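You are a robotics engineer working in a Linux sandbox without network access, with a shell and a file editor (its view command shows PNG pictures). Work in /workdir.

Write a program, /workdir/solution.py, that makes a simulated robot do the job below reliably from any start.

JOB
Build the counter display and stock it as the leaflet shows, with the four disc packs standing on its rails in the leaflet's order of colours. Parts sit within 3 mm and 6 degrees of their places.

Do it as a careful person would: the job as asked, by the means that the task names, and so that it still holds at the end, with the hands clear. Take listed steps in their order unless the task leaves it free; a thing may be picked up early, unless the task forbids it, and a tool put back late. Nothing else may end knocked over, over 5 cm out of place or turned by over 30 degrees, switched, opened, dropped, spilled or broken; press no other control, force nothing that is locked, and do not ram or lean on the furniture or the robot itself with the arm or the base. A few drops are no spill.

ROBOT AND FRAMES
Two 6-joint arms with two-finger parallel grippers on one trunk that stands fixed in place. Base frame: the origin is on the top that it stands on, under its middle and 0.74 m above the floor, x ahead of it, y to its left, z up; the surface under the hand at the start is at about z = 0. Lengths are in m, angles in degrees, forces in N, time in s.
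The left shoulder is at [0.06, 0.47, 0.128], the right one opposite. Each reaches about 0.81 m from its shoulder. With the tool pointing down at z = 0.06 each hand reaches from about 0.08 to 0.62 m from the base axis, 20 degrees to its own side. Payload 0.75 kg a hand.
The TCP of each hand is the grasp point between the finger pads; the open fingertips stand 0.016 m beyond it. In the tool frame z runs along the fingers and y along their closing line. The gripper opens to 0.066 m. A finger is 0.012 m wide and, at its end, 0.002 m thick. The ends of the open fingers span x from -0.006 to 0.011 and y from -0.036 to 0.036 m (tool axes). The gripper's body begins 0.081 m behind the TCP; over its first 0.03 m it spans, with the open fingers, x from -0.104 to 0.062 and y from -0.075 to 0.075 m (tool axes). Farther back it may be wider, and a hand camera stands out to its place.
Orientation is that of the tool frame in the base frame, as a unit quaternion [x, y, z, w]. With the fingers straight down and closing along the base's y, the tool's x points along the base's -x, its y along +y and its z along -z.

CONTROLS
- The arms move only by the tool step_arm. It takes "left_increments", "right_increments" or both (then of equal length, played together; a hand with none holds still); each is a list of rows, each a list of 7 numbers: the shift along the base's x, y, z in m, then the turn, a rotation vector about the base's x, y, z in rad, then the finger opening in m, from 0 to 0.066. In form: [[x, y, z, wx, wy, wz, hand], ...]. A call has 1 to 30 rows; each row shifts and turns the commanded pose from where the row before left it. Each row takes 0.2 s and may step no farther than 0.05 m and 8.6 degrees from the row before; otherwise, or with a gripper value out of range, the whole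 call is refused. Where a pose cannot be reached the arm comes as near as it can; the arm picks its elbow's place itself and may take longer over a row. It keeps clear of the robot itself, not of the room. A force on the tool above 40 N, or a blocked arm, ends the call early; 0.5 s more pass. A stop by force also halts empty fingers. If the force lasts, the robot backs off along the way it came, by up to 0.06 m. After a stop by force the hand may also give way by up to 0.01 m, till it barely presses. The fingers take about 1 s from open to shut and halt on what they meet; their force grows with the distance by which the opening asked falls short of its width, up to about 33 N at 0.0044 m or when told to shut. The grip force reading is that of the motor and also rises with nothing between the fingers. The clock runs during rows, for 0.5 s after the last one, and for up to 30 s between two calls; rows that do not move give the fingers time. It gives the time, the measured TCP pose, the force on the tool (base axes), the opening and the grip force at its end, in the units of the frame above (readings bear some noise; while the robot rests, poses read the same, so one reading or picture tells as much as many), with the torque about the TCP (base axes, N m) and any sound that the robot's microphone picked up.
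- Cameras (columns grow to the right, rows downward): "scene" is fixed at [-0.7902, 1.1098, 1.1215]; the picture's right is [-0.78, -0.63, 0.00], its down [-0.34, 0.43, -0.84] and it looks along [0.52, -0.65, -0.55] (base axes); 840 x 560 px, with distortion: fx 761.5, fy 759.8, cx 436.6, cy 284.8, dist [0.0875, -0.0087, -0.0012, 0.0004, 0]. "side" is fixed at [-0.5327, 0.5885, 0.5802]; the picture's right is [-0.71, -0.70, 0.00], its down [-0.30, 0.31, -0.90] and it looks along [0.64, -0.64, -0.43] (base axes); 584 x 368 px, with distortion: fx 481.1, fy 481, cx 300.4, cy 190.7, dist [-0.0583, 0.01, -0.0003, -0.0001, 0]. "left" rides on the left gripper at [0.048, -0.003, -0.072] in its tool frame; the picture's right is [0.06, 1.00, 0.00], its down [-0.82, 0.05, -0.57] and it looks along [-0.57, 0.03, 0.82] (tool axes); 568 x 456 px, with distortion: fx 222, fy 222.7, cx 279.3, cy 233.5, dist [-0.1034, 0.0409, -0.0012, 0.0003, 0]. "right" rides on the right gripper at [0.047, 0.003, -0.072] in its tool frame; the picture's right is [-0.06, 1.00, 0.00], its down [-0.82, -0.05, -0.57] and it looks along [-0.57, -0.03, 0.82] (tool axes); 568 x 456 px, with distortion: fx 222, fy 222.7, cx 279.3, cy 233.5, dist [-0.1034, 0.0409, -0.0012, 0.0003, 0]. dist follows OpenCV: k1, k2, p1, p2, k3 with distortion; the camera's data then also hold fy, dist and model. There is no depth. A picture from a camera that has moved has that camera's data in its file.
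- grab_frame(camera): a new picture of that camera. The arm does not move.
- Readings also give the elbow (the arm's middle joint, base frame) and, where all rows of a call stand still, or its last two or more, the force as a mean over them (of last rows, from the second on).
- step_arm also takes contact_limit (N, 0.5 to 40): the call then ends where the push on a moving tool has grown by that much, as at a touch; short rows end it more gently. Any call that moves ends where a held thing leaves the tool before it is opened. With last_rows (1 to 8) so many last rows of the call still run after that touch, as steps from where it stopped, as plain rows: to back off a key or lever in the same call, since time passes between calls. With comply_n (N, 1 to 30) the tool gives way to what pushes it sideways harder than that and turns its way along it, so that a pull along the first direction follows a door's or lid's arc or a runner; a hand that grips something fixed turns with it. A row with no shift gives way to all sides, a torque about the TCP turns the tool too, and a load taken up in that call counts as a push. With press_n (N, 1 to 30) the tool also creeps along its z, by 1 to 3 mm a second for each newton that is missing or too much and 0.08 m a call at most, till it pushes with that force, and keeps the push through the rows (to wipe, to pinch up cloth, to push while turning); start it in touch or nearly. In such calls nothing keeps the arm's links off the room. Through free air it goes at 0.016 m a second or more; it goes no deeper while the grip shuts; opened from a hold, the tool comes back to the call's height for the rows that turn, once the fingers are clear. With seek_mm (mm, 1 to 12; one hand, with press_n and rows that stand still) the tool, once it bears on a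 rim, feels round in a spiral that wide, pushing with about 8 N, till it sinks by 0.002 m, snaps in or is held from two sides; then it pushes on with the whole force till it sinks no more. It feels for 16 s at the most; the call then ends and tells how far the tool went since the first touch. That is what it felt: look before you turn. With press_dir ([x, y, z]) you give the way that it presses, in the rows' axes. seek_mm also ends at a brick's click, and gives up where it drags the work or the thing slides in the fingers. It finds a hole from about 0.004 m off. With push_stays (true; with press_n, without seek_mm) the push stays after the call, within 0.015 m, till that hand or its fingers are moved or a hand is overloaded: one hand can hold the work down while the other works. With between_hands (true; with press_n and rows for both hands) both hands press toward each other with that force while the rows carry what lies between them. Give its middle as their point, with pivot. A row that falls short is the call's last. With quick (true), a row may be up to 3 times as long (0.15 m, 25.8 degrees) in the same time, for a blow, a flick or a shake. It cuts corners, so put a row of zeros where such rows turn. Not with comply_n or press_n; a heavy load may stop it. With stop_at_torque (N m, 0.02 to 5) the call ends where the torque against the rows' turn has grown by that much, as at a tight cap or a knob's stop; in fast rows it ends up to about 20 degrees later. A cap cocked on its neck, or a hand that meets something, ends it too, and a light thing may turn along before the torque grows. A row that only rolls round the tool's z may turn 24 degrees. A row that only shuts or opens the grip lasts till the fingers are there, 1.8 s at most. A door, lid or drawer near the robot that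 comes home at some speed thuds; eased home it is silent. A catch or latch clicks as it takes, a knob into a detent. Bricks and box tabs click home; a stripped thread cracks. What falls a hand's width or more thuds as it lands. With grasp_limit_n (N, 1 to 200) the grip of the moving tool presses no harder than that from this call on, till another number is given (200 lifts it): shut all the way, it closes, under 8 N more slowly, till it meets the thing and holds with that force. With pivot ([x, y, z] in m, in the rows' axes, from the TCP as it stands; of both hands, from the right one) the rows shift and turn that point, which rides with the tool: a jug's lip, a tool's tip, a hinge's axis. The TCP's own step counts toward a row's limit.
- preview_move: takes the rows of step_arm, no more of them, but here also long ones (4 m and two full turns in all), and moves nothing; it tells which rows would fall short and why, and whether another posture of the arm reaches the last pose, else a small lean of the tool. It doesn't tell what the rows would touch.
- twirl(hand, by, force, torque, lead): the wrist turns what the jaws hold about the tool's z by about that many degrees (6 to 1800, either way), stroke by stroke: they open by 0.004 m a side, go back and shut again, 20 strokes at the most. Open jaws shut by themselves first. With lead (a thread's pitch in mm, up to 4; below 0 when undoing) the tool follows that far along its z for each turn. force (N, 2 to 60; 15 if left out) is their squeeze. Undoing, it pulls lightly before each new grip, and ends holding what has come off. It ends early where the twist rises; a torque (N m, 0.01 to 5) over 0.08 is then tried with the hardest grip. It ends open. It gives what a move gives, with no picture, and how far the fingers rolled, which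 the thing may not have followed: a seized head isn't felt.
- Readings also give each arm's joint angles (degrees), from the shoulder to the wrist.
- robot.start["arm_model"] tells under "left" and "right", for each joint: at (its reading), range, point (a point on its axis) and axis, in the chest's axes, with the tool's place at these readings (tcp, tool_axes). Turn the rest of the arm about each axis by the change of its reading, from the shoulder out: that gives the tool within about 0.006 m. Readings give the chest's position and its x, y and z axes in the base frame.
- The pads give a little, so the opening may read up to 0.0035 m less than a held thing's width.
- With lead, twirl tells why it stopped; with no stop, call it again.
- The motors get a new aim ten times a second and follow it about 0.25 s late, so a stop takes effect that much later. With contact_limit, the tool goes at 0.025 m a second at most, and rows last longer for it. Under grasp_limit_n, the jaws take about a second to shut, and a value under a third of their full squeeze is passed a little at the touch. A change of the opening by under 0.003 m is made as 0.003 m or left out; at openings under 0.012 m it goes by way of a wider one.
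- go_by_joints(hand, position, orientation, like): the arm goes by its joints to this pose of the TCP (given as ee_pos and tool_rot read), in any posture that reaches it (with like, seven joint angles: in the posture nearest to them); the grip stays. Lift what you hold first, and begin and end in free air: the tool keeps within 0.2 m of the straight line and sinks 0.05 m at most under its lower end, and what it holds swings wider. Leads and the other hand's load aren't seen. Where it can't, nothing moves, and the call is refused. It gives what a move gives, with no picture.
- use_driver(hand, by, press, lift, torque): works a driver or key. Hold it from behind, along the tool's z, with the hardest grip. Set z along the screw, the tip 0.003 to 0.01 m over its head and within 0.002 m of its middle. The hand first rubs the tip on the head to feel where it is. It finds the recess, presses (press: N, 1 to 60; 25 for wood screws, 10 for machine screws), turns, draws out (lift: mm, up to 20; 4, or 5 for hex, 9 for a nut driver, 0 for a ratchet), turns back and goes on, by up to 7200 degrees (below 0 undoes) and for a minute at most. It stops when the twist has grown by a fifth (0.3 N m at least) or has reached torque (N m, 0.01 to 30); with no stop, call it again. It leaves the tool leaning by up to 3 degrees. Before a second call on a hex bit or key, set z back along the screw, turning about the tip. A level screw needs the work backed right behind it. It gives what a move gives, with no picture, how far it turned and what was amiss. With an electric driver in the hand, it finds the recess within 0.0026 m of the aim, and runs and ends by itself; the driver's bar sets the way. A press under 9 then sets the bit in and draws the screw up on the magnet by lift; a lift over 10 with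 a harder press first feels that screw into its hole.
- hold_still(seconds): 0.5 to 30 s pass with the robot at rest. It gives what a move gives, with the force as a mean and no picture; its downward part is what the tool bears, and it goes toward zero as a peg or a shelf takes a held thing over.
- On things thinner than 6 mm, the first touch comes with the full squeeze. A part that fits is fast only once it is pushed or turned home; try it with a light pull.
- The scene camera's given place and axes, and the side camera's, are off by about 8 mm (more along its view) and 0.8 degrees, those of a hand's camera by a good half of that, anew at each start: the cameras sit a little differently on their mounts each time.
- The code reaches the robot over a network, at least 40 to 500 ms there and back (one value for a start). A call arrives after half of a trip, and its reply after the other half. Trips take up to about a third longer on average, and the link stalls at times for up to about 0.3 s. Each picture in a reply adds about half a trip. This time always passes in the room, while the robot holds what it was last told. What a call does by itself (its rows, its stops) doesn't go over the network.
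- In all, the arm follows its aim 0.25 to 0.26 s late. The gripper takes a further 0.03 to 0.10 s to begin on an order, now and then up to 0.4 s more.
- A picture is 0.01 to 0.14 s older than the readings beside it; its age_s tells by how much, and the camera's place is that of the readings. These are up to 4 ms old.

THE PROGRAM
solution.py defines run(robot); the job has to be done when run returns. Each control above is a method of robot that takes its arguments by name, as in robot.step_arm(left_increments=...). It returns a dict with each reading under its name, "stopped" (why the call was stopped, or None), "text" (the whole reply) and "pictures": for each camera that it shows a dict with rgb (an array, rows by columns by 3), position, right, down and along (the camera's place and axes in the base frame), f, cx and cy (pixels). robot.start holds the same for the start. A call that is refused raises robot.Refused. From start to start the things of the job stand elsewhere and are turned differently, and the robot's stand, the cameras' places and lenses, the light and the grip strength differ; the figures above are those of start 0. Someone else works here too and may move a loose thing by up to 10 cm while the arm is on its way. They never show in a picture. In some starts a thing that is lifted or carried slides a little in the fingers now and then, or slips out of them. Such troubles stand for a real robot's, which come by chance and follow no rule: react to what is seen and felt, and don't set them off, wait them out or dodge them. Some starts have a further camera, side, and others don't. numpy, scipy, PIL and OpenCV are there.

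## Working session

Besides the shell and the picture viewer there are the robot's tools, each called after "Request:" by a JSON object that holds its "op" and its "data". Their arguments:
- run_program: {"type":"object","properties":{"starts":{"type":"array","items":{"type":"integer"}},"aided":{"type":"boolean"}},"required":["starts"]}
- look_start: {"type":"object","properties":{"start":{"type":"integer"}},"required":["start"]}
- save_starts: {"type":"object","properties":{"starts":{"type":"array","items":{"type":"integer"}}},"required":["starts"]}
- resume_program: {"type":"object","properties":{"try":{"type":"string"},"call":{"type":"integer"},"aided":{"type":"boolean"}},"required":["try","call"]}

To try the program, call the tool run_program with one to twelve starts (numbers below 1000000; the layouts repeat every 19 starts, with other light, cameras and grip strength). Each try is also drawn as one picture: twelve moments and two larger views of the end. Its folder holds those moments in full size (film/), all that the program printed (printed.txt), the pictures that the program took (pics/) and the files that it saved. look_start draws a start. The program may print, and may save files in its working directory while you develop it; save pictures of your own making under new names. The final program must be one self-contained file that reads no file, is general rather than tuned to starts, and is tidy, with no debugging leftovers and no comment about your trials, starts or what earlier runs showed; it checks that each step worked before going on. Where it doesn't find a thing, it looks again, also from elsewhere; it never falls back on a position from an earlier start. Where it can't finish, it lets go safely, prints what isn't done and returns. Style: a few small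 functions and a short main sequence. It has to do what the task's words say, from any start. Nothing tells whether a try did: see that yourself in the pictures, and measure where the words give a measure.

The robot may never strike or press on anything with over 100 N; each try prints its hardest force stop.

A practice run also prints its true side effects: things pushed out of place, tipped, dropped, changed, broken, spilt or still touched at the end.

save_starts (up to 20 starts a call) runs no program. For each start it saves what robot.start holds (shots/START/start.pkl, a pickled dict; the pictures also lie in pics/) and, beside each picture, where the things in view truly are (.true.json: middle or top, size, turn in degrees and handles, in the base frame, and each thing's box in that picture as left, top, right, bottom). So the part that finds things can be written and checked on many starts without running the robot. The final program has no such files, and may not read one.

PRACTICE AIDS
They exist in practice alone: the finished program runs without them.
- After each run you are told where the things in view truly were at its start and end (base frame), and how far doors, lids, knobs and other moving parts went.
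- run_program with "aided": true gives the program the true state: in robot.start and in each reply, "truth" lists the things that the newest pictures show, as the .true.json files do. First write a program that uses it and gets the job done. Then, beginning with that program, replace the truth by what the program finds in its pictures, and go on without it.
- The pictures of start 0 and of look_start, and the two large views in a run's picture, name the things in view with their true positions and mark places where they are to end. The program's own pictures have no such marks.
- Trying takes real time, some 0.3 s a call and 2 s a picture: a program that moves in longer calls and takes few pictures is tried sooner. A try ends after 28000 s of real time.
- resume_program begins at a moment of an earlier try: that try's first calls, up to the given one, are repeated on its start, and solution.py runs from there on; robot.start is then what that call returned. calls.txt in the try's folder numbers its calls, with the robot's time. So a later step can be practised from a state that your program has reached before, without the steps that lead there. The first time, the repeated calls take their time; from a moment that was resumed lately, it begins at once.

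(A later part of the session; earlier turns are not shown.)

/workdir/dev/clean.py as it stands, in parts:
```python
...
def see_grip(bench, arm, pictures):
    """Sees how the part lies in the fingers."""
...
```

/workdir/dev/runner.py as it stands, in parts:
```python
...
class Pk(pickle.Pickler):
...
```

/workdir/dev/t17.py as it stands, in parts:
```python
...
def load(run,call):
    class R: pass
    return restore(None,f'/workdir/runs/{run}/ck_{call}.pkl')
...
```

```bash
cd /workdir; sed -n '153,300p' runs/042_start111/debug.txt | grep -v "^      feel\|^      push" | cut -c1-200; cat src/e_arm.py
```

```text
      grip 0.78 [ 0.7 -0.3 -9.7  5.6  0.2  0.6]
      display 0.62 [ 0.4 -0.2  0.2  0.1 -0.   0. ] 0.67 [-0.1 -0.1  0. ] 0.66 [0.2 0.1 1.4]
      grip 0.79 [-0.3 -0.1 -0.2 -0.5 -0.4  0.2]
   set pack [ 0.8 -0.7 -0.4 -0.3 -0.5  0. ] 1.3
      display 0.67 [-0.   0.5 -0.2 -0.1  0.  -0.1] 0.77 [-0.3  0.1  0. ] 0.69 [ 0.5 -0.4  0.9]
   inspected pack 0.88 [ -0.8   0.4   0.3  -0.1  -0.6 180. ] 0.9
CHECKPOINT 406 fit 7
sign  0.64 left 0.87 grip 1 left 0.74 grip 1  60 44
   pick sign rest 0.9 [-0.   0.1  0.4  0.2 -0.1 -0.3]
   pick sign 0.89 [-0.1  0.2  0.4  0.2 -0.2 -0.3]
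      shut [-1.   0.   1.8  0.  -0.2  0.1] 0.0028
      approach [100, 70]
      display 0.77 [-0.1  0.8  0.  -0.  -0.   0. ] 0.78 [-0. -0. -0.]
      display 0.67 [ 0.2 -0.5 -0.1 -0.1 -0.  -0.2] 0.76 [-0.2 -0.3  0.3] 0.67 [ 1.9 -0.1  0.2]
      grip 0.54 [ 0.9  0.3  1.5 -1.5 -1.3  0.1]
      display 0.69 [-0.4 -0.1 -0.3 -0.1 -0.   0.1] 0.74 [ 0.  -0.  -0.1] 0.70 [ 2.1 -0.2  0.5]
      grip 0.54 [-0.2 -0.3  1.7 -0.6  0.   0.1]
   set sign [-0.8  0.1 26.8 -0.1  0.2 -0. ] 27.1
      display 0.66 [-0.4 -0.1  0.3 -0.  -0.1  0. ] 0.67 [-0.5  0.2  1. ] 0.70 [ 1.2 -0.2  0.7]
      grip 0.53 [ 2.   0.1 -1.6  0.1 -0.6 -0.3]
      display 0.62 [-1.1  0.   0.3  0.1 -0.1  0. ] 0.61 [0.1 0.1 0.2] 0.69 [0.  0.1 0.8]
      grip 0.57 [ 0.2  0.2  0.4  0.3  0.5 -0.2]
   set sign [-1.3  0.4 24.9  0.5  0.5  0. ] 26.0
      display 0.64 [ 0.5 -0.4 -0.5 -0.1  0.   0.1] 0.69 [ 0.1  0.1 -0.4] 0.59 [-0.1 -0.5 -1. ]
      grip 0.54 [ 0.4 -1.4 -0.4 -1.2  0.2  0.5]
      display 0.66 [-0.2  0.5  0.2 -0.1 -0.   0.2] 0.64 [-0.6  0.1  1.2] 0.83 [-0.1 -0.2  0.3]
      grip 0.46 [ 1.  -1.1 -2.9 -1.2 -1.2 -0. ]
   set sign [ 1.  -1.  21.5 -1.  -1.3  0. ] 24.1
Looking again, as the sign did not go in.
CHECKPOINT 492 trouble
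TROUBLE 492 8 the sign did not go in
      display 0.79 [ 1.2  0.   0.5  0.   0.1 -0. ] 0.80 [-0.  -0.   0.2]
   inspected pack 0.9 [ 0.6 -0.2  0.2  0.3  0.4  0.2] 0.9
   inspected pack 0.95 [ 0.9 -0.2  0.4 -0.2  0.4  0.4] 1.2
   inspected pack 0.86 [ 0.4 -0.1 -0.6  0.9  0.5  0.5] 0.9
   inspected pack 0.9 [-0.6 -0.1 -0.2 -0.3  0.3  0.1] 0.8
sign  0.74 left 1.00 grip 1 left 0.74 grip 1  1 44
      approach [100, 70]
      display 0.79 [-1.2  0.4 -0.1 -0.   0.  -0.1] 0.79 [ 0.1 -0.1 -0.3]
      display 0.74 [-0.3 -0.2 -0.1 -0.  -0.1  0.1] 0.73 [ 0.1 -0.1 -0.4] 0.83 [ 1.1 -0.   0.8]
      grip 0.57 [-0.1  2.6  2.6  2.5  1.2  0. ]
      display 0.55 [-1.1 -0.2  0.2  0.  -0.  -0.1] 0.57 [0.1 0.  0.2] 0.64 [ 0.3 -1.6 -3.9]
      grip 0.62 [ -3.1  -2.1 -11.6  -1.3  -0.2  -0.2]
   set sign [-3.6 -0.7 11.7 -0.9 -0.   0.1] 12.1
      display 0.68 [ 1.6  0.2 -0.2  0.   0.   0. ] 0.73 [-0.2 -0.7 -1.2] 0.78 [0.5 0.2 0.1]
      grip 0.7 [ 2.2 -2.3 -5.2 -1.9 -0.4 -0.1]
      display 0.65 [-0.6  0.  -0.1  0.1 -0.   0.2] 0.62 [-0.   0.  -0.2] 0.74 [ 0.8 -0.3  0.6]
      grip 0.84 [-1.   3.3 -5.2  3.1  0.3  0.1]
   set sign [-2.4  5.  20.7  3.6  0.3  0.3] 21.3
      display 0.73 [ 1.3  0.3 -0.1 -0.1  0.2 -0.1] 0.75 [-0.4 -0.2 -0.4] 0.83 [ 0.6 -0.3  0.9]
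      grip 0.73 [ 1.3 -0.7  1.2 -0.8 -0.5  0.1]
      display 0.7 [-0.2 -0.1 -0.1 -0.1  0.1  0. ] 0.74 [-0.3 -0.1  0.1] 0.74 [ 1.  -0.3  0.8]
      grip 0.84 [-1.3 -0.1 -1.7 -0.1  0.3 -0.3]
   set sign [-0.4  0.2  0.3  0.1  0.  -0. ] 0.5
      display 0.57 [ 1.1 -0.1 -0.1  0.2 -0.1  0.2] 0.75 [-2.4  0.1 -1. ] 0.79 [-0.   0.   0.6]
   inspected sign 0.87 [-0.5  0.3  0.2  0.2 -0.  -0.1] 0.6
CHECKPOINT 577 fit 8
tag   0.39 left 0.92 grip 0 left 0.42 grip 0  9 16
   pick rack 0.66 [-1.5  1.1  0.2  0.2 -0.1 -0. ]
   pick tag 0.69 [-0.5  1.2  0.1  0.4  0.5 -0.1]
      shut [ 0.4 -0.5  0.2  0.1  0.2  0.1] 0.0032
      approach [130, 100, 70]
      display 0.79 [-1.9  0.1  0.6 -0.  -0.  -0.2] 0.80 [-0.1 -0.2  0.2]
      display 0.67 [ 2.6 -0.   0.3  0.  -0.1  0.1] 0.66 [-2.2 -0.6 -0.5] 0.79 [0.1 0.2 0. ]
      grip 0.74 [ 1.8  0.9 -0.2 -0.2 -1.4  0.4]
      down [-2.  -2.8 -1.6 -9.9 12.   1.2]
      drag [  0.8  -0.1  -4.3 -10.1  11.2   1.5]
      yaw [ 0.7  0.7 -4.7 -9.7 11.1  1.4]
      deeper [ 1.1  1.5 -4.7  0.5  7.6 -0.1]
      deeper [ 0.1  0.6 -7.   0.1  6.1 -0.5]
      display 0.61 [-1.8 -0.8 -0.1  0.1  0.1 -0.2] 0.67 [-0.  -0.5 -0.5] 0.65 [-0.2 -0.2  0.3]
   inspected tag 0.77 [ 0.7 -1.2  0.1 -0.8 -0.   0.2] 1.5
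CHECKPOINT 611 fit 9
      display 0.68 [ 0.4  0.2 -0.1 -0.3 -0.   0.1] 0.70 [-0.1 -0.1 -0.1] 0.71 [ 0.3 -0.   0.3]
   inspected pack 0.85 [-0.1  0.1 -0.9  0.8  0.2 -0. ] 0.9
   inspected pack 0.94 [0.  0.1 0.4 0.  0.3 0.1] 0.4
   inspected pack 0.88 [ 0.8  0.  -0.4 -0.1  0.1 -0.2] 0.9
   inspected pack 0.87 [-0.5  0.1 -0.9 -0.1  0.   0.2] 1.1
   inspected sign 0.93 [-0.   0.1  0.   0.1  0.1  0. ] 0.2
DONE 191


# ---------------------------------------------------------------- moving the arms

# By how many degrees each joint trails its aim, and the torque (N m) that bends it by one degree.
PLAY = np.array([0.35, 0.65, 0.4, 0.2, 0.2, 0.5])
STIFFNESS = np.array([43, 265, 227, 10.4, 45, 10.4]) * DEG
DOWN = turn("y", 180)
WIDE = 0.066


def grid(x, y, z, step):
    """Points on the surface of a box (mm)."""
    axes = [np.linspace(a, b, math.ceil((b - a) / step) + 1) for a, b in (x, y, z)]
    points = np.array(list(itertools.product(*axes)))
    return points[((points == points.min(0)) | (points == points.max(0))).any(1)] * MM


FINGER_POINTS = np.vstack([grid((x0, x1), (y0, y1), (z, z), 7 if z > -20 else 12) for z, x0, x1, y0, y1 in (
    (17, 0, 10, 0, 2), (10, -3, 11, 0.5, 5), (2, -6, 12, 1, 8), (-8, -10, 14, 2, 12), (-20, -16, 17, 3, 18),
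    (-34, -22, 21, 5, 25), (-48, -30, 26, 6, 28), (-62, -30, 22, 7, 28))])
PALM_POINTS = np.vstack([grid((-34, 16), (-76, 76), (-102, -74), 13), grid((28, 62), (-12, 12), (-96, -69), 12),
                         grid((-110, -45), (-26, 26), (-138, -88), 17), grid((-40, 28), (-30, 30), (-215, -120), 24)])
LIMB_POINTS = grid((-30, 30), (-30, 30), (0, 320), 60)


def hand_points(opening):
    """Points on the hand, in the tool frame."""
    finger = FINGER_POINTS + [0, opening / 2, 0]
    return np.vstack([finger, finger * [1, -1, 1], PALM_POINTS])


def hand_things(tool, opening):
    """The palm and the two fingers as things."""
    finger = tool @ shift(y=opening / 2 / MM)
    return [Thing("hand", PALM, tool), Thing("hand", FINGER, finger),
            Thing("hand", FINGER, finger @ shift(y=-opening / MM) @ np.diag([1, -1, 1, 1]))]


def distance(points, things, most=0.03):
    """The least distance from the points to these things, up to `most`."""
    for thing in things:
        local = carry(inv(thing.pose), points)
        near = local[np.maximum(thing.shape.low - local, local - thing.shape.high).max(1) < max(most, 0.002)]
        if len(near):
            most = min(most, thing.shape.distance(near).min())
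    return most


class Arm:
    """An arm with its readings, its model and its load; `grip` is the tool's pose in the frame of the load."""

    def __init__(self, robot, name, y, both):
        self.robot, self.name, self.shoulder, self.both = robot, name, shift(60, y, 128), both
        self.home = np.array([-math.copysign(15, y), -22, 105, 0, 97, 0])
        self.load = self.grip = self.chosen = self.tone = None
        self.read(robot.start)
        self.aim, self.asked = self.joints, WIDE
        self.trim, self.side, self.force = np.zeros(6), np.zeros(6), np.zeros(3)
        data = robot.start["pictures"][name]
        self.optics = (np.array([data["f"], data["fy"]]), np.array([data["cx"], data["cy"]]),
                       np.array(data["rgb"].shape[1::-1]), data["dist"])
        self.mount = inv(self.shoulder @ forward(self.joints)) @ camera_pose(data)
        self.model = Model(self.shoulder, self.mount)

    def read(self, reply):
        """Takes the joint angles from the pose that a reply gives; the load goes with the tool."""
        reading = pose(Rotation.from_quat(reply[self.name + "_tool_rot"]).as_matrix(), reply[self.name + "_ee_pos"])
        self.joints = backward(inv(self.shoulder) @ reading)
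        self.opening, self.posture = reply[self.name + "_opening"], reply[self.name + "_joint angles"]
        if self.load:
            self.load.pose = self.tool @ inv(self.grip)

    @property
    def tool(self):
        return self.model.tool(self.joints)

    def holds(self, width):
        """Whether the shut fingers stand as far apart as a thing of this width would keep them."""
        return max(0.4 * width, 0.95 * width - 0.004) < self.opening < 1.05 * width + 0.002

    def look(self):
        reply = self.robot.grab_frame(camera=self.name)
        return Picture(self, self.joints, self.opening, reply["pictures"][self.name]["rgb"])

    def limbs(self, joints):
        upper = self.model.stand @ turn("z", joints[0]) @ turn("y", joints[1])
        return [Thing("arm", UPPER_LIMB, upper), Thing("arm", LIMB, upper @ shift(z=UPPER_ARM) @ turn("y", joints[2]))]

    def body(self, joints, opening):
        return self.limbs(joints) + hand_things(self.model.tool(joints), opening)

    def cargo(self):
        """Points on the load, in the tool frame."""
        return carry(inv(self.grip), self.load.shape.points[::4]) if self.load else np.zeros((0, 3))

    def clearance(self, joints, opening, things, load=np.zeros((0, 3))):
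        """How far the hand, the forearm and a load's points stay from the table, the arm itself and these things."""
        upper, fore = self.limbs(joints)
        hand = carry(self.model.tool(joints), np.vstack([hand_points(opening), load]))
        points = np.vstack([hand, carry(fore.pose, LIMB_POINTS)])
        return distance(points, things, min(points[:, 2].min() + 0.006, distance(hand, [upper], 0.07) - 0.04))

    def rows(self, aims, speed):
        """Rows, each short enough, that run the joints' aims through these values."""
        rows, last = [], forward(self.aim)
        for aim in aims:
            count = np.abs((aim - self.aim) / [3.5, 3, 4, 7, 7, 7]).max()
            for joints in np.linspace(self.aim, aim, 5):
                rate = offset(inv(forward(joints)) @ forward(joints + (aim - self.aim) / 100)) * 100
                count = max(count, norm(rate[:3]) / 0.04, norm(rate[3:]) / (7.5 * DEG))
            for joints in np.linspace(self.aim, aim, int(count / speed) + 2)[1:]:
                T = forward(joints)
                rows.append([*(T[:3, 3] - last[:3, 3]), *offset(T @ inv(last))[3:], self.asked])
                last = T
            self.aim = aim
        return rows

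    def drive(self, aims, speed=1.0, rest=2):
        """Moves the joints' aims and rests; checks that the arm was not stopped and still holds its load."""
        rows = self.rows(aims, speed) + [[0] * 6 + [self.asked]] * rest
        for i in range(0, len(rows), 30):
            reply = self.robot.step_arm(**{self.name + "_increments": np.array(rows[i:i + 30]).tolist()})
            for arm in self.both:
                arm.read(reply)
            if reply["stopped"] or "out of reach" in reply["text"]:
                self.aim, self.side, self.force = self.joints + sag(self.joints), np.zeros(6), np.zeros(3)
                self.anchor()
                raise Trouble(f"the {self.name} arm was stopped: {reply['stopped'] or 'out of reach'}")
        if self.load and not self.holds(self.chosen.width):
            raise Trouble(f"the {self.load.name} slipped out of the fingers")

    def follow(self, path, speed=1.0, rest=2, force=np.zeros(3)):
        """Leads the joints along a path, allowing for their sag and play, and builds up a force on the way."""
        aims, last = [], self.joints
        for joints, push in zip(path, np.linspace(self.force, force, len(path) + 1)[1:]):
            levers = np.array([self.model.tool(joints + 0.01 * e) - self.model.tool(joints) for e in np.eye(6)])
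            torques = levers[:, :3, 3] @ push / (0.01 * DEG)
            self.side = np.clip(self.side + (joints - last) / 0.15, -1, 1)
            aims.append(joints + sag(joints) + self.trim + PLAY * self.side + torques / STIFFNESS)
            last = joints
        self.force = force
        self.drive(aims, speed, rest)

    def anchor(self):
        """Sets the robot's commanded pose to the joints' aims, from which all rows are counted."""
        T = self.shoulder @ forward(self.aim)
        with contextlib.suppress(self.robot.Refused):
            self.read(self.robot.go_by_joints(hand=self.name, position=T[:3, 3].tolist(), like=self.posture,
                                              orientation=Rotation.from_matrix(T[:3, :3]).as_quat().tolist()))

    def grasp(self, opening):
        self.asked = opening
        self.drive([], rest=4)

    def slide(self, *goals, speed=1.0, force=np.zeros(3)):
        """Moves the tool along straight lines."""
        self.follow([q for a, b in zip((self.tool, *goals), goals) for q in self.line(a, b)], speed, 2, force)

    def settle(self, tool, within=0.0012):
        """Brings the tool to a pose in free air, trimming the joints' aims by what they miss."""
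        self.slide(tool)
        for _ in range(5):
            error = offset(inv(tool) @ self.tool)
            if norm(error * [1, 1, 1, 0.08, 0.08, 0.08]) < within:
                return
            self.trim = np.clip(self.trim + 0.5 * (self.model.joints(tool) - self.joints), -1.5, 1.5)
            self.slide(tool)

    def line(self, start, goal):
        """Joint angles along the straight line between two poses of the tool."""
        step = np.r_[goal[:3, 3] - start[:3, 3], offset(goal @ inv(start))[3:]]
        count = int(max(norm(step[:3]) / 0.004, norm(step[3:]) / (2.5 * DEG))) + 1
        return [self.model.joints(pose(place=start[:3, 3]) @ nudge(step * s) @ pose(start[:3, :3]))
                for s in np.arange(1, count + 1) / count]

    def arches(self, start, goal):
        """Paths in joint space: plain arches from low to high, then ever more crooked ones."""
        def raised(joints, height, tuck):
            T = self.model.tool(joints)
            T[:2, 3] -= tuck * unit(T[:2, 3] - self.shoulder[:2, 3])
            T[2, 3] = max(T[2, 3], height)
            return self.model.joints(T)

        for crook, tuck, height in itertools.product(range(16), (0, 0.06, 0.14), (0.15, 0.2, 0.25, 0.3)):
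            vias = [raised(start, height, 0), raised(start, height, tuck),
                    raised(goal, height, tuck), raised(goal, height, 0)]
            vias += np.repeat(RANDOM.normal(size=(2, 6)), 2, 0) * crook * [1, 1, 1, 2, 2, 2]
            path = [start, *np.clip(vias, *(JOINT_LIMITS + [3, -3]).T), goal]
            yield [b for a, b in zip(path, path[1:]) if np.abs(b - a).max() > 0.01] or [goal]

    def route(self, start, goal, gap):
        """The first path along which the gap to other things stays wide, or else the one where it stays widest."""
        best, best_path, ends = -0.6, None, (gap(start), gap(goal))
        for path in self.arches(start, goal):
            steps = np.vstack([np.linspace(a, b, int(np.abs((b - a) / [2, 2, 3, 6, 6, 8]).max()) + 2)[1:]
                               for a, b in zip([start] + path, path)])
            places = np.array([self.model.tool(joints)[:3, 3] for joints in (start, *steps)])
            wanted = np.minimum(*[end + 0.15 * norm(places[1:] - places[i], axis=1)
                                  for i, end in zip((0, -1), ends)]).clip(None, 0.025)
            spare = 0
            for i in RANDOM.permutation(len(steps)):
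                spare = min(spare, (gap(steps[i]) - wanted[i]) / (abs(wanted[i]) + 0.005))
                if spare < best:
                    break
            if spare > best:
                best, best_path = spare, path
            if best > -0.12:
                break
        if not best_path:
            raise Trouble(f"no clear way for the {self.name} arm")
        return best_path
```

```bash
cd /workdir; cat dev/replay.py; cat dev/rec.py; cat src/i_bench.py; grep -n "HOVER\|FAIR\|GOOD\|BACK =" src/*.py | head -20
```

```text
"""Replays a logged try against a program file and reports where its commands first differ."""
import sys,json,glob,pickle,importlib.util,numpy as np,time
from PIL import Image
run,path=sys.argv[1],(sys.argv[2:] or ['/workdir/dev/clean.py'])[0]
spec=importlib.util.spec_from_file_location('prog',path); M=importlib.util.module_from_spec(spec); spec.loader.exec_module(M)
L=[json.loads(l) for l in open(f'/workdir/runs/{run}/log.jsonl')]
fs=sorted((f for f in glob.glob(f'/workdir/runs/{run}/pics/*.png') if not f.split('/')[-1].startswith('000')),key=lambda f:int(f.split('/')[-1].split('_')[0]))
fs=fs[len(fs)-sum(d['call']=='grab_frame' for d in L):]
class Differs(BaseException): pass
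class R:
    start=pickle.load(open(f'/workdir/runs/{run}/start.pkl','rb')); n=0; worst=0
    class Refused(Exception): pass
    def __getattr__(s,name):
        def f(**k):
            if s.n>=len(L): raise Differs('past the end')
            d=dict(L[s.n]); s.n+=1
            if d['call']!=name or set(k)!=set(d['args']): raise Differs(f"{name} {list(k)} for {d['call']} {list(d['args'])}")
            for a,v in k.items():
                w=d['args'][a]
                if isinstance(v,str): e=v!=w
                else: e=1 if np.shape(v)!=np.shape(w) else np.abs(np.array(v)-w).max()
                s.worst=max(s.worst,e)
                if e>1e-4: raise Differs(f'{name} {a} {e}')
            if name=='grab_frame': d['pictures']={k['camera']:{'rgb':np.array(Image.open(fs.pop(0)).convert('RGB'))}}
            return d
        return f
r=R(); t=time.time()
try: M.run(r); print(run,'same:',r.n,'of',len(L),'calls; worst',r.worst,round(time.time()-t),'s')
except Differs as e:
    import traceback; print(run,'DIFFERS at',r.n,'of',len(L),e,[f.name for f in traceback.extract_tb(e.__traceback__)][1:-1])
import json,pickle,os,time
class Rec:
    """Logs calls and pictures."""
    def __init__(s,robot):
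        s.r=robot; s.start=robot.start; s.Refused=robot.Refused; s.n=0; s.log=open('log.jsonl','w'); s.last=robot.start; s.note={}
        os.makedirs('my',exist_ok=True); pickle.dump(robot.start,open('start.pkl','wb'))
    def __getattr__(s,name):
        def f(**k):
            r=getattr(s.r,name)(**k); s.n+=1
            if 'left_ee_pos' in r: s.last=r
            d={a:b for a,b in r.items() if a not in('pictures','arm_model')}; d.update(n=s.n,call=name,args=k,**s.note)
            s.log.write(json.dumps(d,default=lambda o:o.tolist())+'\n'); s.log.flush()
            if name=='step_arm':
                ex=[l for l in r['text'].split('\n') if l.split(':')[0] not in s.start and 'joints allow' not in l and 'mean force' not in l]
                if r['stopped'] or ex: print('  !',s.n,r['stopped'],ex)
            return r
        return f


# ---------------------------------------------------------------- the bench and what is on it

# The space in which a thing that is not yet found may stand, and where the cameras look: first, and to either side.
UNKNOWN = Thing("unknown", Shape(None, slab("xyz", 0, 145, -100, 720, -700, 700),
                                 slab("xyz", 0, 270, 450, 720, -700, 700), step=500), np.eye(4))
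MIDDLE = (0.29, 0.01, 0)
SPOTS = ((0.5, 0, 0.1), (0.46, 0.28, 0), (0.3, 0.38, 0), (0.15, 0.25, 0), (0.14, 0, 0))


class Bench:
    """The arms, the things around them, the groups of these that are still to be found, and the job's steps."""

    def __init__(self, robot):
        self.arms = []
        self.arms += [Arm(robot, "left", 470, self.arms), Arm(robot, "right", -470, self.arms)]
        self.tent = Thing("leaflet's back", TENT, shift(z=-500))
        self.fixed = [Thing("mast", MAST, np.eye(4)), Thing("wall", WALL, np.eye(4)), self.tent,
                      Thing("stand", STAND, shift(60, 470)), Thing("stand", STAND, shift(60, -470))]
        self.things = [Thing("base", BASE, shift(z=22))]
        self.lost, self.steps = [[self.base]], []

    @property
    def base(self):
        return self.things[0]

    @property
    def free(self):
        return [arm for arm in self.arms if not arm.load]

    def look(self):
        return [arm.look() for arm in self.arms]

    def other(self, arm):
        return self.arms[arm is self.arms[0]]

    def named(self, name):
        return [thing for thing in self.things if thing.name == name]

    def group(self, carrier):
        return [carrier] + [thing for thing in self.things if thing.carrier is carrier]

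    def hands(self):
        return [thing for arm in self.arms for thing in arm.body(arm.joints, arm.opening)]

    def without(self, *left_out):
        """All things whose place is known, but for these."""
        return [thing for thing in self.things + self.fixed if thing not in sum(self.lost, list(left_out))]

    def unknown(self):
        """The space to keep out of while something may be anywhere."""
        return [UNKNOWN] if self.lost else []

    def around(self, arm, *left_out):
        """All that one arm has to keep clear of, and that may hide something from its camera."""
        other = self.other(arm)
        return self.without(arm.load, *left_out) + other.body(other.joints, other.opening)

    def travel(self, arm, joints):
        """Takes an arm and its load to these joint angles, clear of everything."""
        things, load, arm.trim = self.around(arm) + self.unknown(), arm.cargo(), np.zeros(6)
        arm.follow(arm.route(arm.joints, joints, lambda q: arm.clearance(q, max(arm.opening, arm.asked), things, load)),
                   0.6 if arm.load else 1.0, rest=3)

    def park(self, arm):
        if np.abs(arm.joints - arm.home).max() > 5:
            self.travel(arm, arm.home)

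    def rest(self):
        """Parks both arms; one that the other has boxed in goes second."""
        for arm in self.arms:
            with contextlib.suppress(Trouble):
                self.park(arm)
        for arm in self.arms:
            self.park(arm)

    def views(self, arm, target, distances, count, avoid=()):
        """Joint angles, drawn at random, at which the hand is in the clear and its camera faces the target."""
        found, things = [], self.around(arm) + self.unknown() + list(avoid)
        for _ in range(40 * count):
            yaw, pitch, roll, far = RANDOM.uniform((-180, -30, -20, distances[0]), (180, 45, 20, distances[1]))
            tool = turn("z", yaw) @ turn("y", -pitch) @ turn("x", roll) @ DOWN
            tool[:3, 3] = target - tool[:3, :3] @ (arm.mount[:3, 3] + far * np.array([-0.35, 0, 0.94]))
            joints = arm.model.joints(tool)
            if len(found) < count and margin(joints) > 10 and arm.clearance(joints, WIDE, things) > 0.025:
                found.append(joints)
        return found

    def tour(self, arm, targets, distances, each):
        """Pictures of each target from postures that differ as much as may be."""
        self.park(self.other(arm))
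        stops, pictures, arm.asked = [], [], WIDE
        for target in targets:
            choice, chosen = np.array(self.views(arm, np.array(target), distances, 12 * each)), [0]
            while len(chosen) < min(each, len(choice)):
                chosen.append(norm((choice[:, None] - choice[chosen]) * [1, 1, 1, 1, 1, 0.5], axis=2).min(1).argmax())
            stops += [choice[i] for i in chosen if i < len(choice)]
        while stops:
            joints = stops.pop(np.argmin([np.abs((q - arm.joints) / [1, 1, 1, 2, 2, 2]).max() for q in stops]))
            try:
                self.travel(arm, joints)
                pictures.append(arm.look())
            except Trouble as trouble:
                print(f"A view was left out: {trouble}.")
        return pictures

    def survey(self, spots):
        """Pictures of these spots on the left, and of their mirror images on the right."""
        return [picture for arm in self.free for picture in self.tour(
            arm, np.array(spots) * [1, np.sign(arm.shoulder[1, 3]), 1], (0.27, 0.36), 2)]

    def circle(self, target, each):
        """Pictures of one spot from all around, by each free hand."""
        return [picture for arm in self.free for picture in self.tour(arm, [(*target[:2], 0.02)], (0.22, 0.34), each)]

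    def watch(self, arm, things, choice, avoid=()):
        """Brings a hand's camera to the one of so many views that tells most about these things."""
        others, prior = self.around(arm, *things), inv(doubt(things[0].pose, LOOSE))

        def worth(joints):
            pixels, _, rates = edge_terms(View(arm, joints, WIDE), things, others, 2000)
            rates = rates[np.unique(pixels // 4, axis=0, return_index=True)[1]]
            return np.linalg.slogdet(rates.T @ rates / 4 + prior)[1]

        arm.asked, middle = WIDE, np.mean([thing.middle for thing in things], 0)
        for joints in sorted(self.views(arm, middle, (0.15, 0.28), choice, avoid), key=worth)[::-1][:3]:
            with contextlib.suppress(Trouble):
                return self.travel(arm, joints)


def get_bearings(bench):
    """Finds the base, and from it the arms' errors; returns the pictures."""
    for arm in bench.arms:
        bench.park(arm)
        arm.anchor()
    base, target = bench.base, MIDDLE
    for _ in range(4):
        pictures = bench.circle(target, 7)
        for arm in bench.arms:
            arm.tone = table_tone([picture for picture in pictures if picture.arm is arm])
        base.pose = propose(vote(pictures), [base], [shift(z=22)], FLAT)[0][0]
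        if calibrate(bench.arms, base, pictures):
            return pictures
        target = base.middle
    raise Trouble("the base was not found")


def supplies():
    """The other things of the job in groups that stand together, each with its carrier first."""
    def carried(carrier, *parts):
        return [carrier] + [Thing(name, shape, place, carrier=carrier) for name, shape, place in parts]

    leaning = shift(z=5) @ turn("x", -29.3)
    return [carried(Thing("plan", PLAN, leaning), ("leaflet", LEAFLET, leaning)),
            carried(Thing("rack", RACK, shift(z=20)),
                    ("side", SIDE, shift(-55, 0, 20)), ("side", SIDE, shift(0, 0, 20)), ("tag", TAG, shift(52, 0, 20))),
            carried(Thing("sign rest", SIGN_REST, np.eye(4)), ("sign", SIGN, shift(z=5))),
            carried(Thing("rail rest", RAIL_REST, np.eye(4)),
                    ("rail", RAIL, shift(0, -26, 19)), ("rail", RAIL, shift(0, 26, 19))),
            [Thing("pack rest", PACK_REST, np.eye(4))],
            *[[Thing("pack", DISC, shift(z=35), colour)] for colour in PACK_COLOURS]]


LYING = {SIDE: [turn("y", angle) for angle in (0, 90, -90)], RAIL: [np.eye(4)], DISC: [np.eye(4), turn("y", 90)],
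         SIGN: [np.eye(4), turn("x", 90)], TAG: [turn("x", 90), *[turn("y", angle) for angle in (0, 90, 180)]]}


def ways_to_lie(thing):
    """The heights and leans at which a thing may have come to rest, and how loosely these are meant."""
    if thing.shape not in LYING:
        return [thing.pose], FLAT
    ways = []
    for way, lean, floor, _ in itertools.product(LYING[thing.shape], (0, 10, 25), (0, 0, 0.02), range(40)):
        way = nudge(spread(0, 0, 0, lean, lean, 0) * RANDOM.normal(size=6)) @ way
        ways.append(pose(place=(0, 0, floor - carry(way, thing.shape.points)[:, 2].min())) @ way)
    return ways, LOOSE


def search(bench, pictures, reach=1.0):
    """Finds all that is lost, first within reach of where it was; looks again from elsewhere for what does not show."""
    for attempt in range(3):
        if attempt:
            pictures = bench.survey((MIDDLE, *SPOTS)) + (pictures if attempt > 1 else [])
        votes = None
        for group in list(bench.lost):
            if votes is None:
                votes = vote(pictures, bench.without(*bench.fixed))
                erase(votes, bench.without())
            near = norm(CENTRES[:, :2] - group[0].middle[:2], axis=1, keepdims=True) < reach + attempt
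            if find(pictures, votes * near, group, *ways_to_lie(group[0]), bench.without(*bench.fixed)) > FAIR + 0.05:
                bench.lost.remove(group)
                erase(votes, group)
                if group[0].shape is PLAN:
                    bench.tent.pose, votes = group[0].pose @ turn("x", 29.3) @ shift(z=-5), None
        if not bench.lost:
            return pictures
    raise Trouble("not found: " + ", ".join(group[0].name for group in bench.lost))


def take_stock(bench):
    """Finds all the things of the job; returns the leaflet's order of colours."""
    pictures = get_bearings(bench)
    bench.lost = supplies()
    bench.things += sum(bench.lost, [])
    pictures, panel = search(bench, pictures + bench.survey(SPOTS)), bench.named("plan")[0]
    for _ in range(3):
        with contextlib.suppress(Trouble):
            return read_order(pictures, panel, bench.without(*bench.group(panel)))
        pictures = [picture for arm in bench.arms for picture in bench.tour(arm, [panel.middle], (0.18, 0.3), 3)]
    raise Trouble("the leaflet's order of colours could not be read")
src/g_find.py:14:FAIR, GOOD = 0.45, 0.62
src/g_find.py:138:    if match > FAIR:
src/g_find.py:156:        if best_match > GOOD:
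src/h_plan.py:64:HOVER = {BASE: 0, SIDE: 28, RAIL: 30, DISC: 28, SIGN: 44, TAG: 28}
src/h_plan.py:65:BACK = shift(z=-50)
src/h_plan.py:95:                        (shift(z=HOVER[part.shape]) @ tool, grip.width)]
src/i_bench.py:191:            if find(pictures, votes * near, group, *ways_to_lie(group[0]), bench.without(*bench.fixed)) > FAIR + 0.05:
src/j_handle.py:52:        if match < FAIR:
src/j_handle.py:55:    arm.slide(shift(z=HOVER[part.shape]) @ arm.tool, speed=0.5)
src/j_handle.py:71:        if best[0] > GOOD + 0.06:
src/j_handle.py:83:    if match < FAIR:
src/j_handle.py:100:    if max(match for _, match, _ in fits) < FAIR + 0.05 or miss(moved[0], bench.base.pose) > 0.015:
src/j_handle.py:104:        if match > FAIR:
src/j_handle.py:233:    watcher, hover = bench.other(arm), HOVER[arm.load.shape]
src/j_handle.py:250:    part, base, hover = arm.load, bench.base, HOVER[arm.load.shape]
src/k_job.py:75:        if refine(bench.tour(arm, [base.middle], (0.22, 0.3), 2), display, 2 * FLAT, bench.without(*display)) < FAIR:
src/k_job.py:94:            if match < FAIR:
```

```bash
cd /workdir; for r in runs/03[1-8]_* runs/04[0-2]_*; do [ -f $r/debug.txt ] && awk -v r=$r '/^(side|rail|pack|sign|tag) /{n=$1} /^      grip/{s=$0; gsub(/[\[\]]/," ",s); split(s,a," "); d=sqrt(a[3]^2+a[4]^2+a[5]^2); if (d>5 || a[2]<0.58) print r,n,$0}' $r/debug.txt; done | cut -c6-140 | head -90
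```

```text
031_start63 sign       grip 8 0.66 [-5.  -0.3 -5.  -0.7  1.1  0.4]
033_start83 side       grip 8 0.5 [ 1.1  5.1 -5.   3.9  0.4 -0.3]
033_start83 sign       grip 1 0.85 [ 5.7 -0.4  3.6  0.2 -0.6  0.3]
040_start104 tag       grip 8 0.6 [ 1.5 -6.9  0.4 -6.9 -1.1  0.5]
040_start104 tag       grip 8 0.63 [ -0.3 -15.8   2.3 -10.9   0.1  -0. ]
041_start102 side       grip 0.63 [ 0.5  9.8 -9.6  7.6 -0.5 -0.5]
041_start102 pack       grip 0.83 [ 0.3  0.7 -5.   0.9 -0.4  0.4]
041_start102 sign       grip 0.79 [ 2.4 -0.5 -5.   0.2 -0.5 -0.1]
041_start99 tag       grip 0.57 [ 0.7  0.4 -0.4 -0.4 -2.3  1.5]
042_start111 pack       grip 0.78 [ 0.7 -0.3 -9.7  5.6  0.2  0.6]
042_start111 sign       grip 0.54 [ 0.9  0.3  1.5 -1.5 -1.3  0.1]
042_start111 sign       grip 0.54 [-0.2 -0.3  1.7 -0.6  0.   0.1]
042_start111 sign       grip 0.53 [ 2.   0.1 -1.6  0.1 -0.6 -0.3]
042_start111 sign       grip 0.57 [ 0.2  0.2  0.4  0.3  0.5 -0.2]
042_start111 sign       grip 0.54 [ 0.4 -1.4 -0.4 -1.2  0.2  0.5]
042_start111 sign       grip 0.46 [ 1.  -1.1 -2.9 -1.2 -1.2 -0. ]
042_start111 sign       grip 0.57 [-0.1  2.6  2.6  2.5  1.2  0. ]
042_start111 sign       grip 0.62 [ -3.1  -2.1 -11.6  -1.3  -0.2  -0.2]
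042_start111 sign       grip 0.7 [ 2.2 -2.3 -5.2 -1.9 -0.4 -0.1]
042_start111 sign       grip 0.84 [-1.   3.3 -5.2  3.1  0.3  0.1]
042_start83 side       grip 0.51 [ 0.   1.   0.5  0.8  0.9 -0.6]
042_start83 pack       grip 0.79 [-0.3 -0.8 -8.  -1.6  0.1  0. ]
042_start96 side       grip 0.66 [ -0.2   0.8 -11.6  -0.3  -0.1  -0.4]
042_start96 pack       grip 0.85 [-1.   0.8 -6.1  0.4 -0.4 -0.3]
042_start96 pack       grip 0.85 [ 0.4 -0.5 -6.7  0.   0.3 -0.3]
```

```bash
cd /workdir; for r in runs/03[1-8]_* runs/04[0-2]_*; do [ -f $r/debug.txt ] && awk -v r=$r 'BEGIN{printf "%s ", substr(r,6)} /^(side|rail|pack|sign|tag) /{n=$1} /^      shut/{f=1} /^      grip/{if(f){s=$0; gsub(/[\[\]]/," ",s); k=split(s,a," "); printf "%s:%.0f ", substr(n,1,2), a[k-3]; f=0}} END{print ""}' $r/debug.txt; done | cut -c1-150
```

```text
031_start58 si:-1 si:-1 ra:-0 ra:-1 pa:0 pa:0 pa:-6 pa:-0 si:1 ta:1 
031_start59 si:-1 si:-1 ra:-0 ra:-1 pa:-1 pa:-0 pa:0 pa:0 si:0 ta:-1 
031_start60 si:-0 si:-1 ra:-0 ra:-0 pa:-6 pa:-4 pa:-1 pa:1 si:-1 ta:-1 
031_start61 si:-1 si:-0 ra:-0 ra:-0 pa:0 pa:-1 pa:-0 pa:-0 pa:0 si:-0 ta:-1 
031_start62 si:-0 si:-0 si:-0 ra:-2 ra:-2 pa:-1 pa:-1 pa:-1 pa:1 si:0 ta:-1 
031_start63 si:-2 si:-2 ra:-1 ra:-0 pa:-0 pa:-1 pa:-0 pa:-1 si:-5 ta:-1 
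032_start64 si:0 si:0 si:-0 ra:-0 ra:-2 pa:-0 pa:-1 pa:-10 pa:-1 si:3 ta:-1 
032_start65 si:-1 si:-0 ra:-0 ra:-2 pa:-1 pa:0 pa:-1 pa:-1 si:-0 ta:-1 
032_start66 si:-1 si:-1 ra:-1 ra:-0 pa:-3 pa:0 pa:-5 pa:-0 si:-5 si:4 ta:-0 
032_start67 si:-0 si:-7 ra:-1 ra:-0 pa:-2 pa:-6 pa:-0 pa:0 si:-0 ta:-6 ta:2 ta:-0 ta:2 
032_start68 si:-0 si:-1 ra:-0 ra:-0 pa:-1 pa:1 pa:0 pa:-3 si:-0 ta:-1 
032_start69 si:-0 si:-1 ra:-1 ra:-0 pa:0 pa:-0 pa:-1 pa:-0 si:-1 ta:-1 
032_start70 si:0 si:-2 si:-1 ra:-1 ra:-0 pa:0 pa:-1 pa:-1 pa:-1 si:-1 ta:-2 
033_start71 si:-0 si:-1 si:-0 ra:-1 ra:-1 pa:-1 pa:-1 pa:-2 pa:-1 si:0 ta:-1 
033_start72 si:-0 si:-1 ra:-1 ra:-0 pa:-1 pa:-1 pa:-2 pa:-2 si:-0 ta:-1 
033_start73 si:-0 si:-2 si:-1 ra:-2 ra:-3 pa:-2 pa:-8 pa:0 pa:-1 si:-7 ta:1 
033_start74 si:1 si:-0 si:-1 ra:-1 ra:-1 pa:1 pa:-0 pa:-1 pa:-1 si:-0 ta:-0 
033_start75 si:-0 si:0 si:-1 ra:0 ra:-0 pa:-0 pa:0 pa:-0 pa:0 si:-1 ta:-1 
033_start76 si:-1 
033_start83 si:-5 si:-0 si:-1 ra:-0 ra:-3 pa:-0 pa:-4 pa:-6 pa:-1 si:-9 ta:-6 
034_start76 si:-0 si:-1 ra:-2 ra:-1 pa:-0 pa:0 pa:-0 pa:-0 si:-0 ta:-1 
035_start76 si:-0 
036_start77 si:-0 si:0 ra:-1 ra:-1 pa:-1 pa:-3 pa:-2 pa:-1 pa:-0 si:-1 si:1 ta:-0 ta:-0 ta:2 
036_start78 si:-0 si:-1 ra:0 ra:-2 pa:-1 pa:-1 pa:-1 pa:-8 si:1 
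036_start79 si:-1 si:-1 ra:0 ra:-0 pa:-0 
036_start80 si:-0 si:-1 ra:-0 ra:-1 pa:0 pa:-0 pa:-0 pa:-3 pa:0 pa:-1 si:1 ta:-1 ta:-3 
038_start90 si:-0 si:-1 ra:-1 ra:-0 pa:-0 pa:-1 pa:-0 pa:-1 si:-1 ta:-1 
038_start91 si:-0 si:-1 ra:-0 ra:-2 pa:-1 pa:-1 pa:-0 pa:-1 si:0 ta:-1 
038_start92 si:1 si:-1 si:-0 ra:-1 ra:-1 pa:-1 pa:-6 pa:-0 pa:1 si:-3 ta:-4 ta:-2 ta:-1 ta:-2 
038_start93 si:0 si:0 si:-1 ra:-2 ra:0 pa:-0 pa:-5 pa:-15 pa:-1 si:-4 ta:-0 
038_start94 si:-0 si:1 si:-0 ra:0 ra:-0 pa:-0 pa:0 pa:-4 pa:0 si:0 ta:-1 
038_start95 si:-0 si:-0 ra:-1 ra:-1 pa:-0 pa:-1 pa:1 pa:-1 si:-0 ta:-0 ta:-1 ta:1 ta:2 
038_start96 si:-0 si:-1 ra:-0 ra:-1 pa:0 pa:-2 pa:-10 pa:-0 si:1 ta:-6 
038_start97 si:-0 si:-0 ra:-5 ra:-2 pa:-1 pa:-1 pa:-1 pa:-0 si:-1 ta:-0 
040_start102 si:0 si:2 si:-0 si:1 si:-2 si:-1 si:-4 ra:-1 ra:-1 pa:-4 pa:-1 
040_start103 si:-1 si:-0 ra:-0 ra:-1 pa:-0 pa:0 pa:0 pa:-1 si:-1 ta:-0 
040_start104 si:-1 si:1 si:-2 si:-0 ra:-0 ra:-2 ra:-1 pa:-0 pa:-1 pa:-1 pa:1 si:-0 si:0 ta:-0 ta:0 ta:0 ta:-0 ta:2 ta:2 ta:-0 ta:-1 ta:-0 
040_start105 si:-0 si:-1 si:-1 si:-0 ra:-8 ra:0 pa:0 pa:-1 pa:-0 pa:-0 si:0 ta:1 ta:-2 
040_start106 si:1 si:-1 ra:0 ra:-2 pa:-1 pa:1 pa:-0 pa:-0 pa:0 si:1 si:2 ta:-4 
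040_start99 si:-0 si:-1 ra:-1 ra:0 pa:-1 pa:-2 pa:-1 
041_start102 si:-10 si:1 si:-2 ra:-1 ra:-1 pa:-0 pa:-5 pa:-0 pa:-1 si:-5 ta:-0 
041_start107 si:-1 si:-1 ra:-1 ra:-0 pa:-0 pa:0 pa:-0 pa:0 si:-1 ta:-2 ta:-1 ta:2 
041_start108 si:-0 si:-3 si:-1 ra:-1 ra:-1 pa:-2 pa:-1 pa:-0 pa:0 si:-0 ta:-1 
041_start109 si:-0 
041_start110 si:-0 si:-2 ra:-0 ra:-1 pa:-0 pa:0 pa:-1 pa:-1 si:0 
041_start99 si:0 si:-0 ra:-0 ra:-0 pa:-0 pa:-2 pa:0 pa:-1 pa:-0 si:-0 ta:-0 
042_start109 si:-1 si:-1 ra:-0 ra:-0 pa:-0 pa:0 pa:-0 pa:-0 si:-0 ta:-1 
042_start110 si:-0 si:-1 ra:0 ra:-1 pa:-1 pa:0 pa:-0 pa:-1 si:0 ta:-1 
042_start111 si:0 si:-2 si:-0 ra:-1 ra:-0 pa:-4 pa:-1 pa:-5 pa:-10 si:2 ta:-0 
042_start112 si:0 si:-1 si:-1 ra:-1 ra:-1 pa:-0 pa:-1 pa:0 pa:0 si:-1 ta:-1 
042_start83 si:0 si:-2 si:-1 ra:0 ra:-1 pa:-8 pa:-3 pa:0 pa:-1 si:1 ta:-2 
042_start96 si:-12 si:-1 ra:-1 ra:0 pa:-1 pa:-0 pa:-6 pa:-7 si:-0 ta:-0 
```

```bash
cd /workdir; cp -r src /tmp/src_042; cp dev/clean.py /tmp/clean_042.py; mkdir -p /tmp/sg; cat > dev/t41.py <<'EOF'
"""Replays a try and stores the inputs and results of each see_grip."""
import sys,json,glob,pickle,copy
from runner import *
import runner
from PIL import Image
runner.ON[0]=False
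run=sys.argv[1]
L=[json.loads(l) for l in open(f'/workdir/runs/{run}/log.jsonl')]
fs=sorted((f for f in glob.glob(f'/workdir/runs/{run}/pics/*.png') if not f.split('/')[-1].startswith('000')),key=lambda f:int(f.split('/')[-1].split('_')[0]))
fs=fs[len(fs)-sum(d['call']=='grab_frame' for d in L):]
class Differs(BaseException): pass
class R(Rec):
    start=pickle.load(open(f'/workdir/runs/{run}/start.pkl','rb')); n=0
    def __init__(s): pass
    class Refused(Exception): pass
    def __getattr__(s,name):
        def f(**k):
            if s.n>=len(L): raise Differs('past the end')
            d=dict(L[s.n]); s.n+=1
            if d['call']!=name: raise Differs(name)
            for a,v in k.items():
                w=d['args'][a]
                e=v!=w if isinstance(v,str) else 1 if np.shape(v)!=np.shape(w) else np.abs(np.array(v)-w).max()
                if e>1e-4: raise Differs(f'{name} {a} {e}')
            if name=='grab_frame': d['pictures']={k['camera']:{'rgb':np.array(Image.open(fs.pop(0)).convert('RGB'))}}
            return d
        return f
r=R(); sg=M.see_grip
def hook(bench,arm,pictures):
    before=arm.load.pose; sg(bench,arm,pictures)
    ps=[copy.copy(p) for p in pictures]
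    for p in ps: p.rgb=p.rgb.astype(np.uint8)
    Pk(open(f'/tmp/sg/{run}_{r.n:04d}.pkl','wb')).dump((bench,arm,ps,before))
M.see_grip=hook; M.print=lambda *a,**k: None
try: M.run(r); print(run,'same',r.n,len(L))
except Differs as e: print(run,'differs',r.n,e)
EOF
cd dev; (for r in 042_start111 042_start96 042_start109; do OMP_NUM_THREADS=1 python t41.py $r; done > /tmp/o1.txt 2>&1 &) ; for r in 042_start83 042_start110 ; do OMP_NUM_THREADS=1 python t41.py $r; done; cat /tmp/o1.txt; ls /tmp/sg | wc -l
```

```text
042_start83 same 476 476
042_start110 same 490 490
042_start111 same 617 617
85
```

```bash
cd /workdir; cat /tmp/ed.py; grep -n "Thing(t.name, t.shape\|Thing(thing.name, thing.shape" src/*.py; grep -n "def move" -A6 src/*.py; cat /tmp/o1.txt
```

```text
def edit(p,*pairs):
    p='/workdir/src/'+p; s=open(p).read()
    for a,b in zip(pairs[::2],pairs[1::2]):
        if s.count(a)!=1: print('MISS',p,s.count(a),a[:90]); continue
        s=s.replace(a,b)
    open(p,'w').write(s)
def between(p,a,b):
    s=open('/workdir/src/'+p).read(); return s[s.index(a):s.index(b,s.index(a)) if b else None]
src/c_vision.py:157:        moved = [Thing(t.name, t.shape, motion @ t.pose) for t in things]
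src/j_handle.py:97:    moved = [Thing(thing.name, thing.shape, motion @ thing.pose) for thing in frame]
src/g_find.py:129:def move(things, motion):
src/g_find.py-130-    """Moves things in the model of the bench."""
src/g_find.py-131-    for thing in things:
src/g_find.py-132-        thing.pose = motion @ thing.pose
src/g_find.py-133-
src/g_find.py-134-
src/g_find.py-135-def refine(pictures, things, sizes, others):
042_start111 same 617 617
042_start96 same 482 482
```

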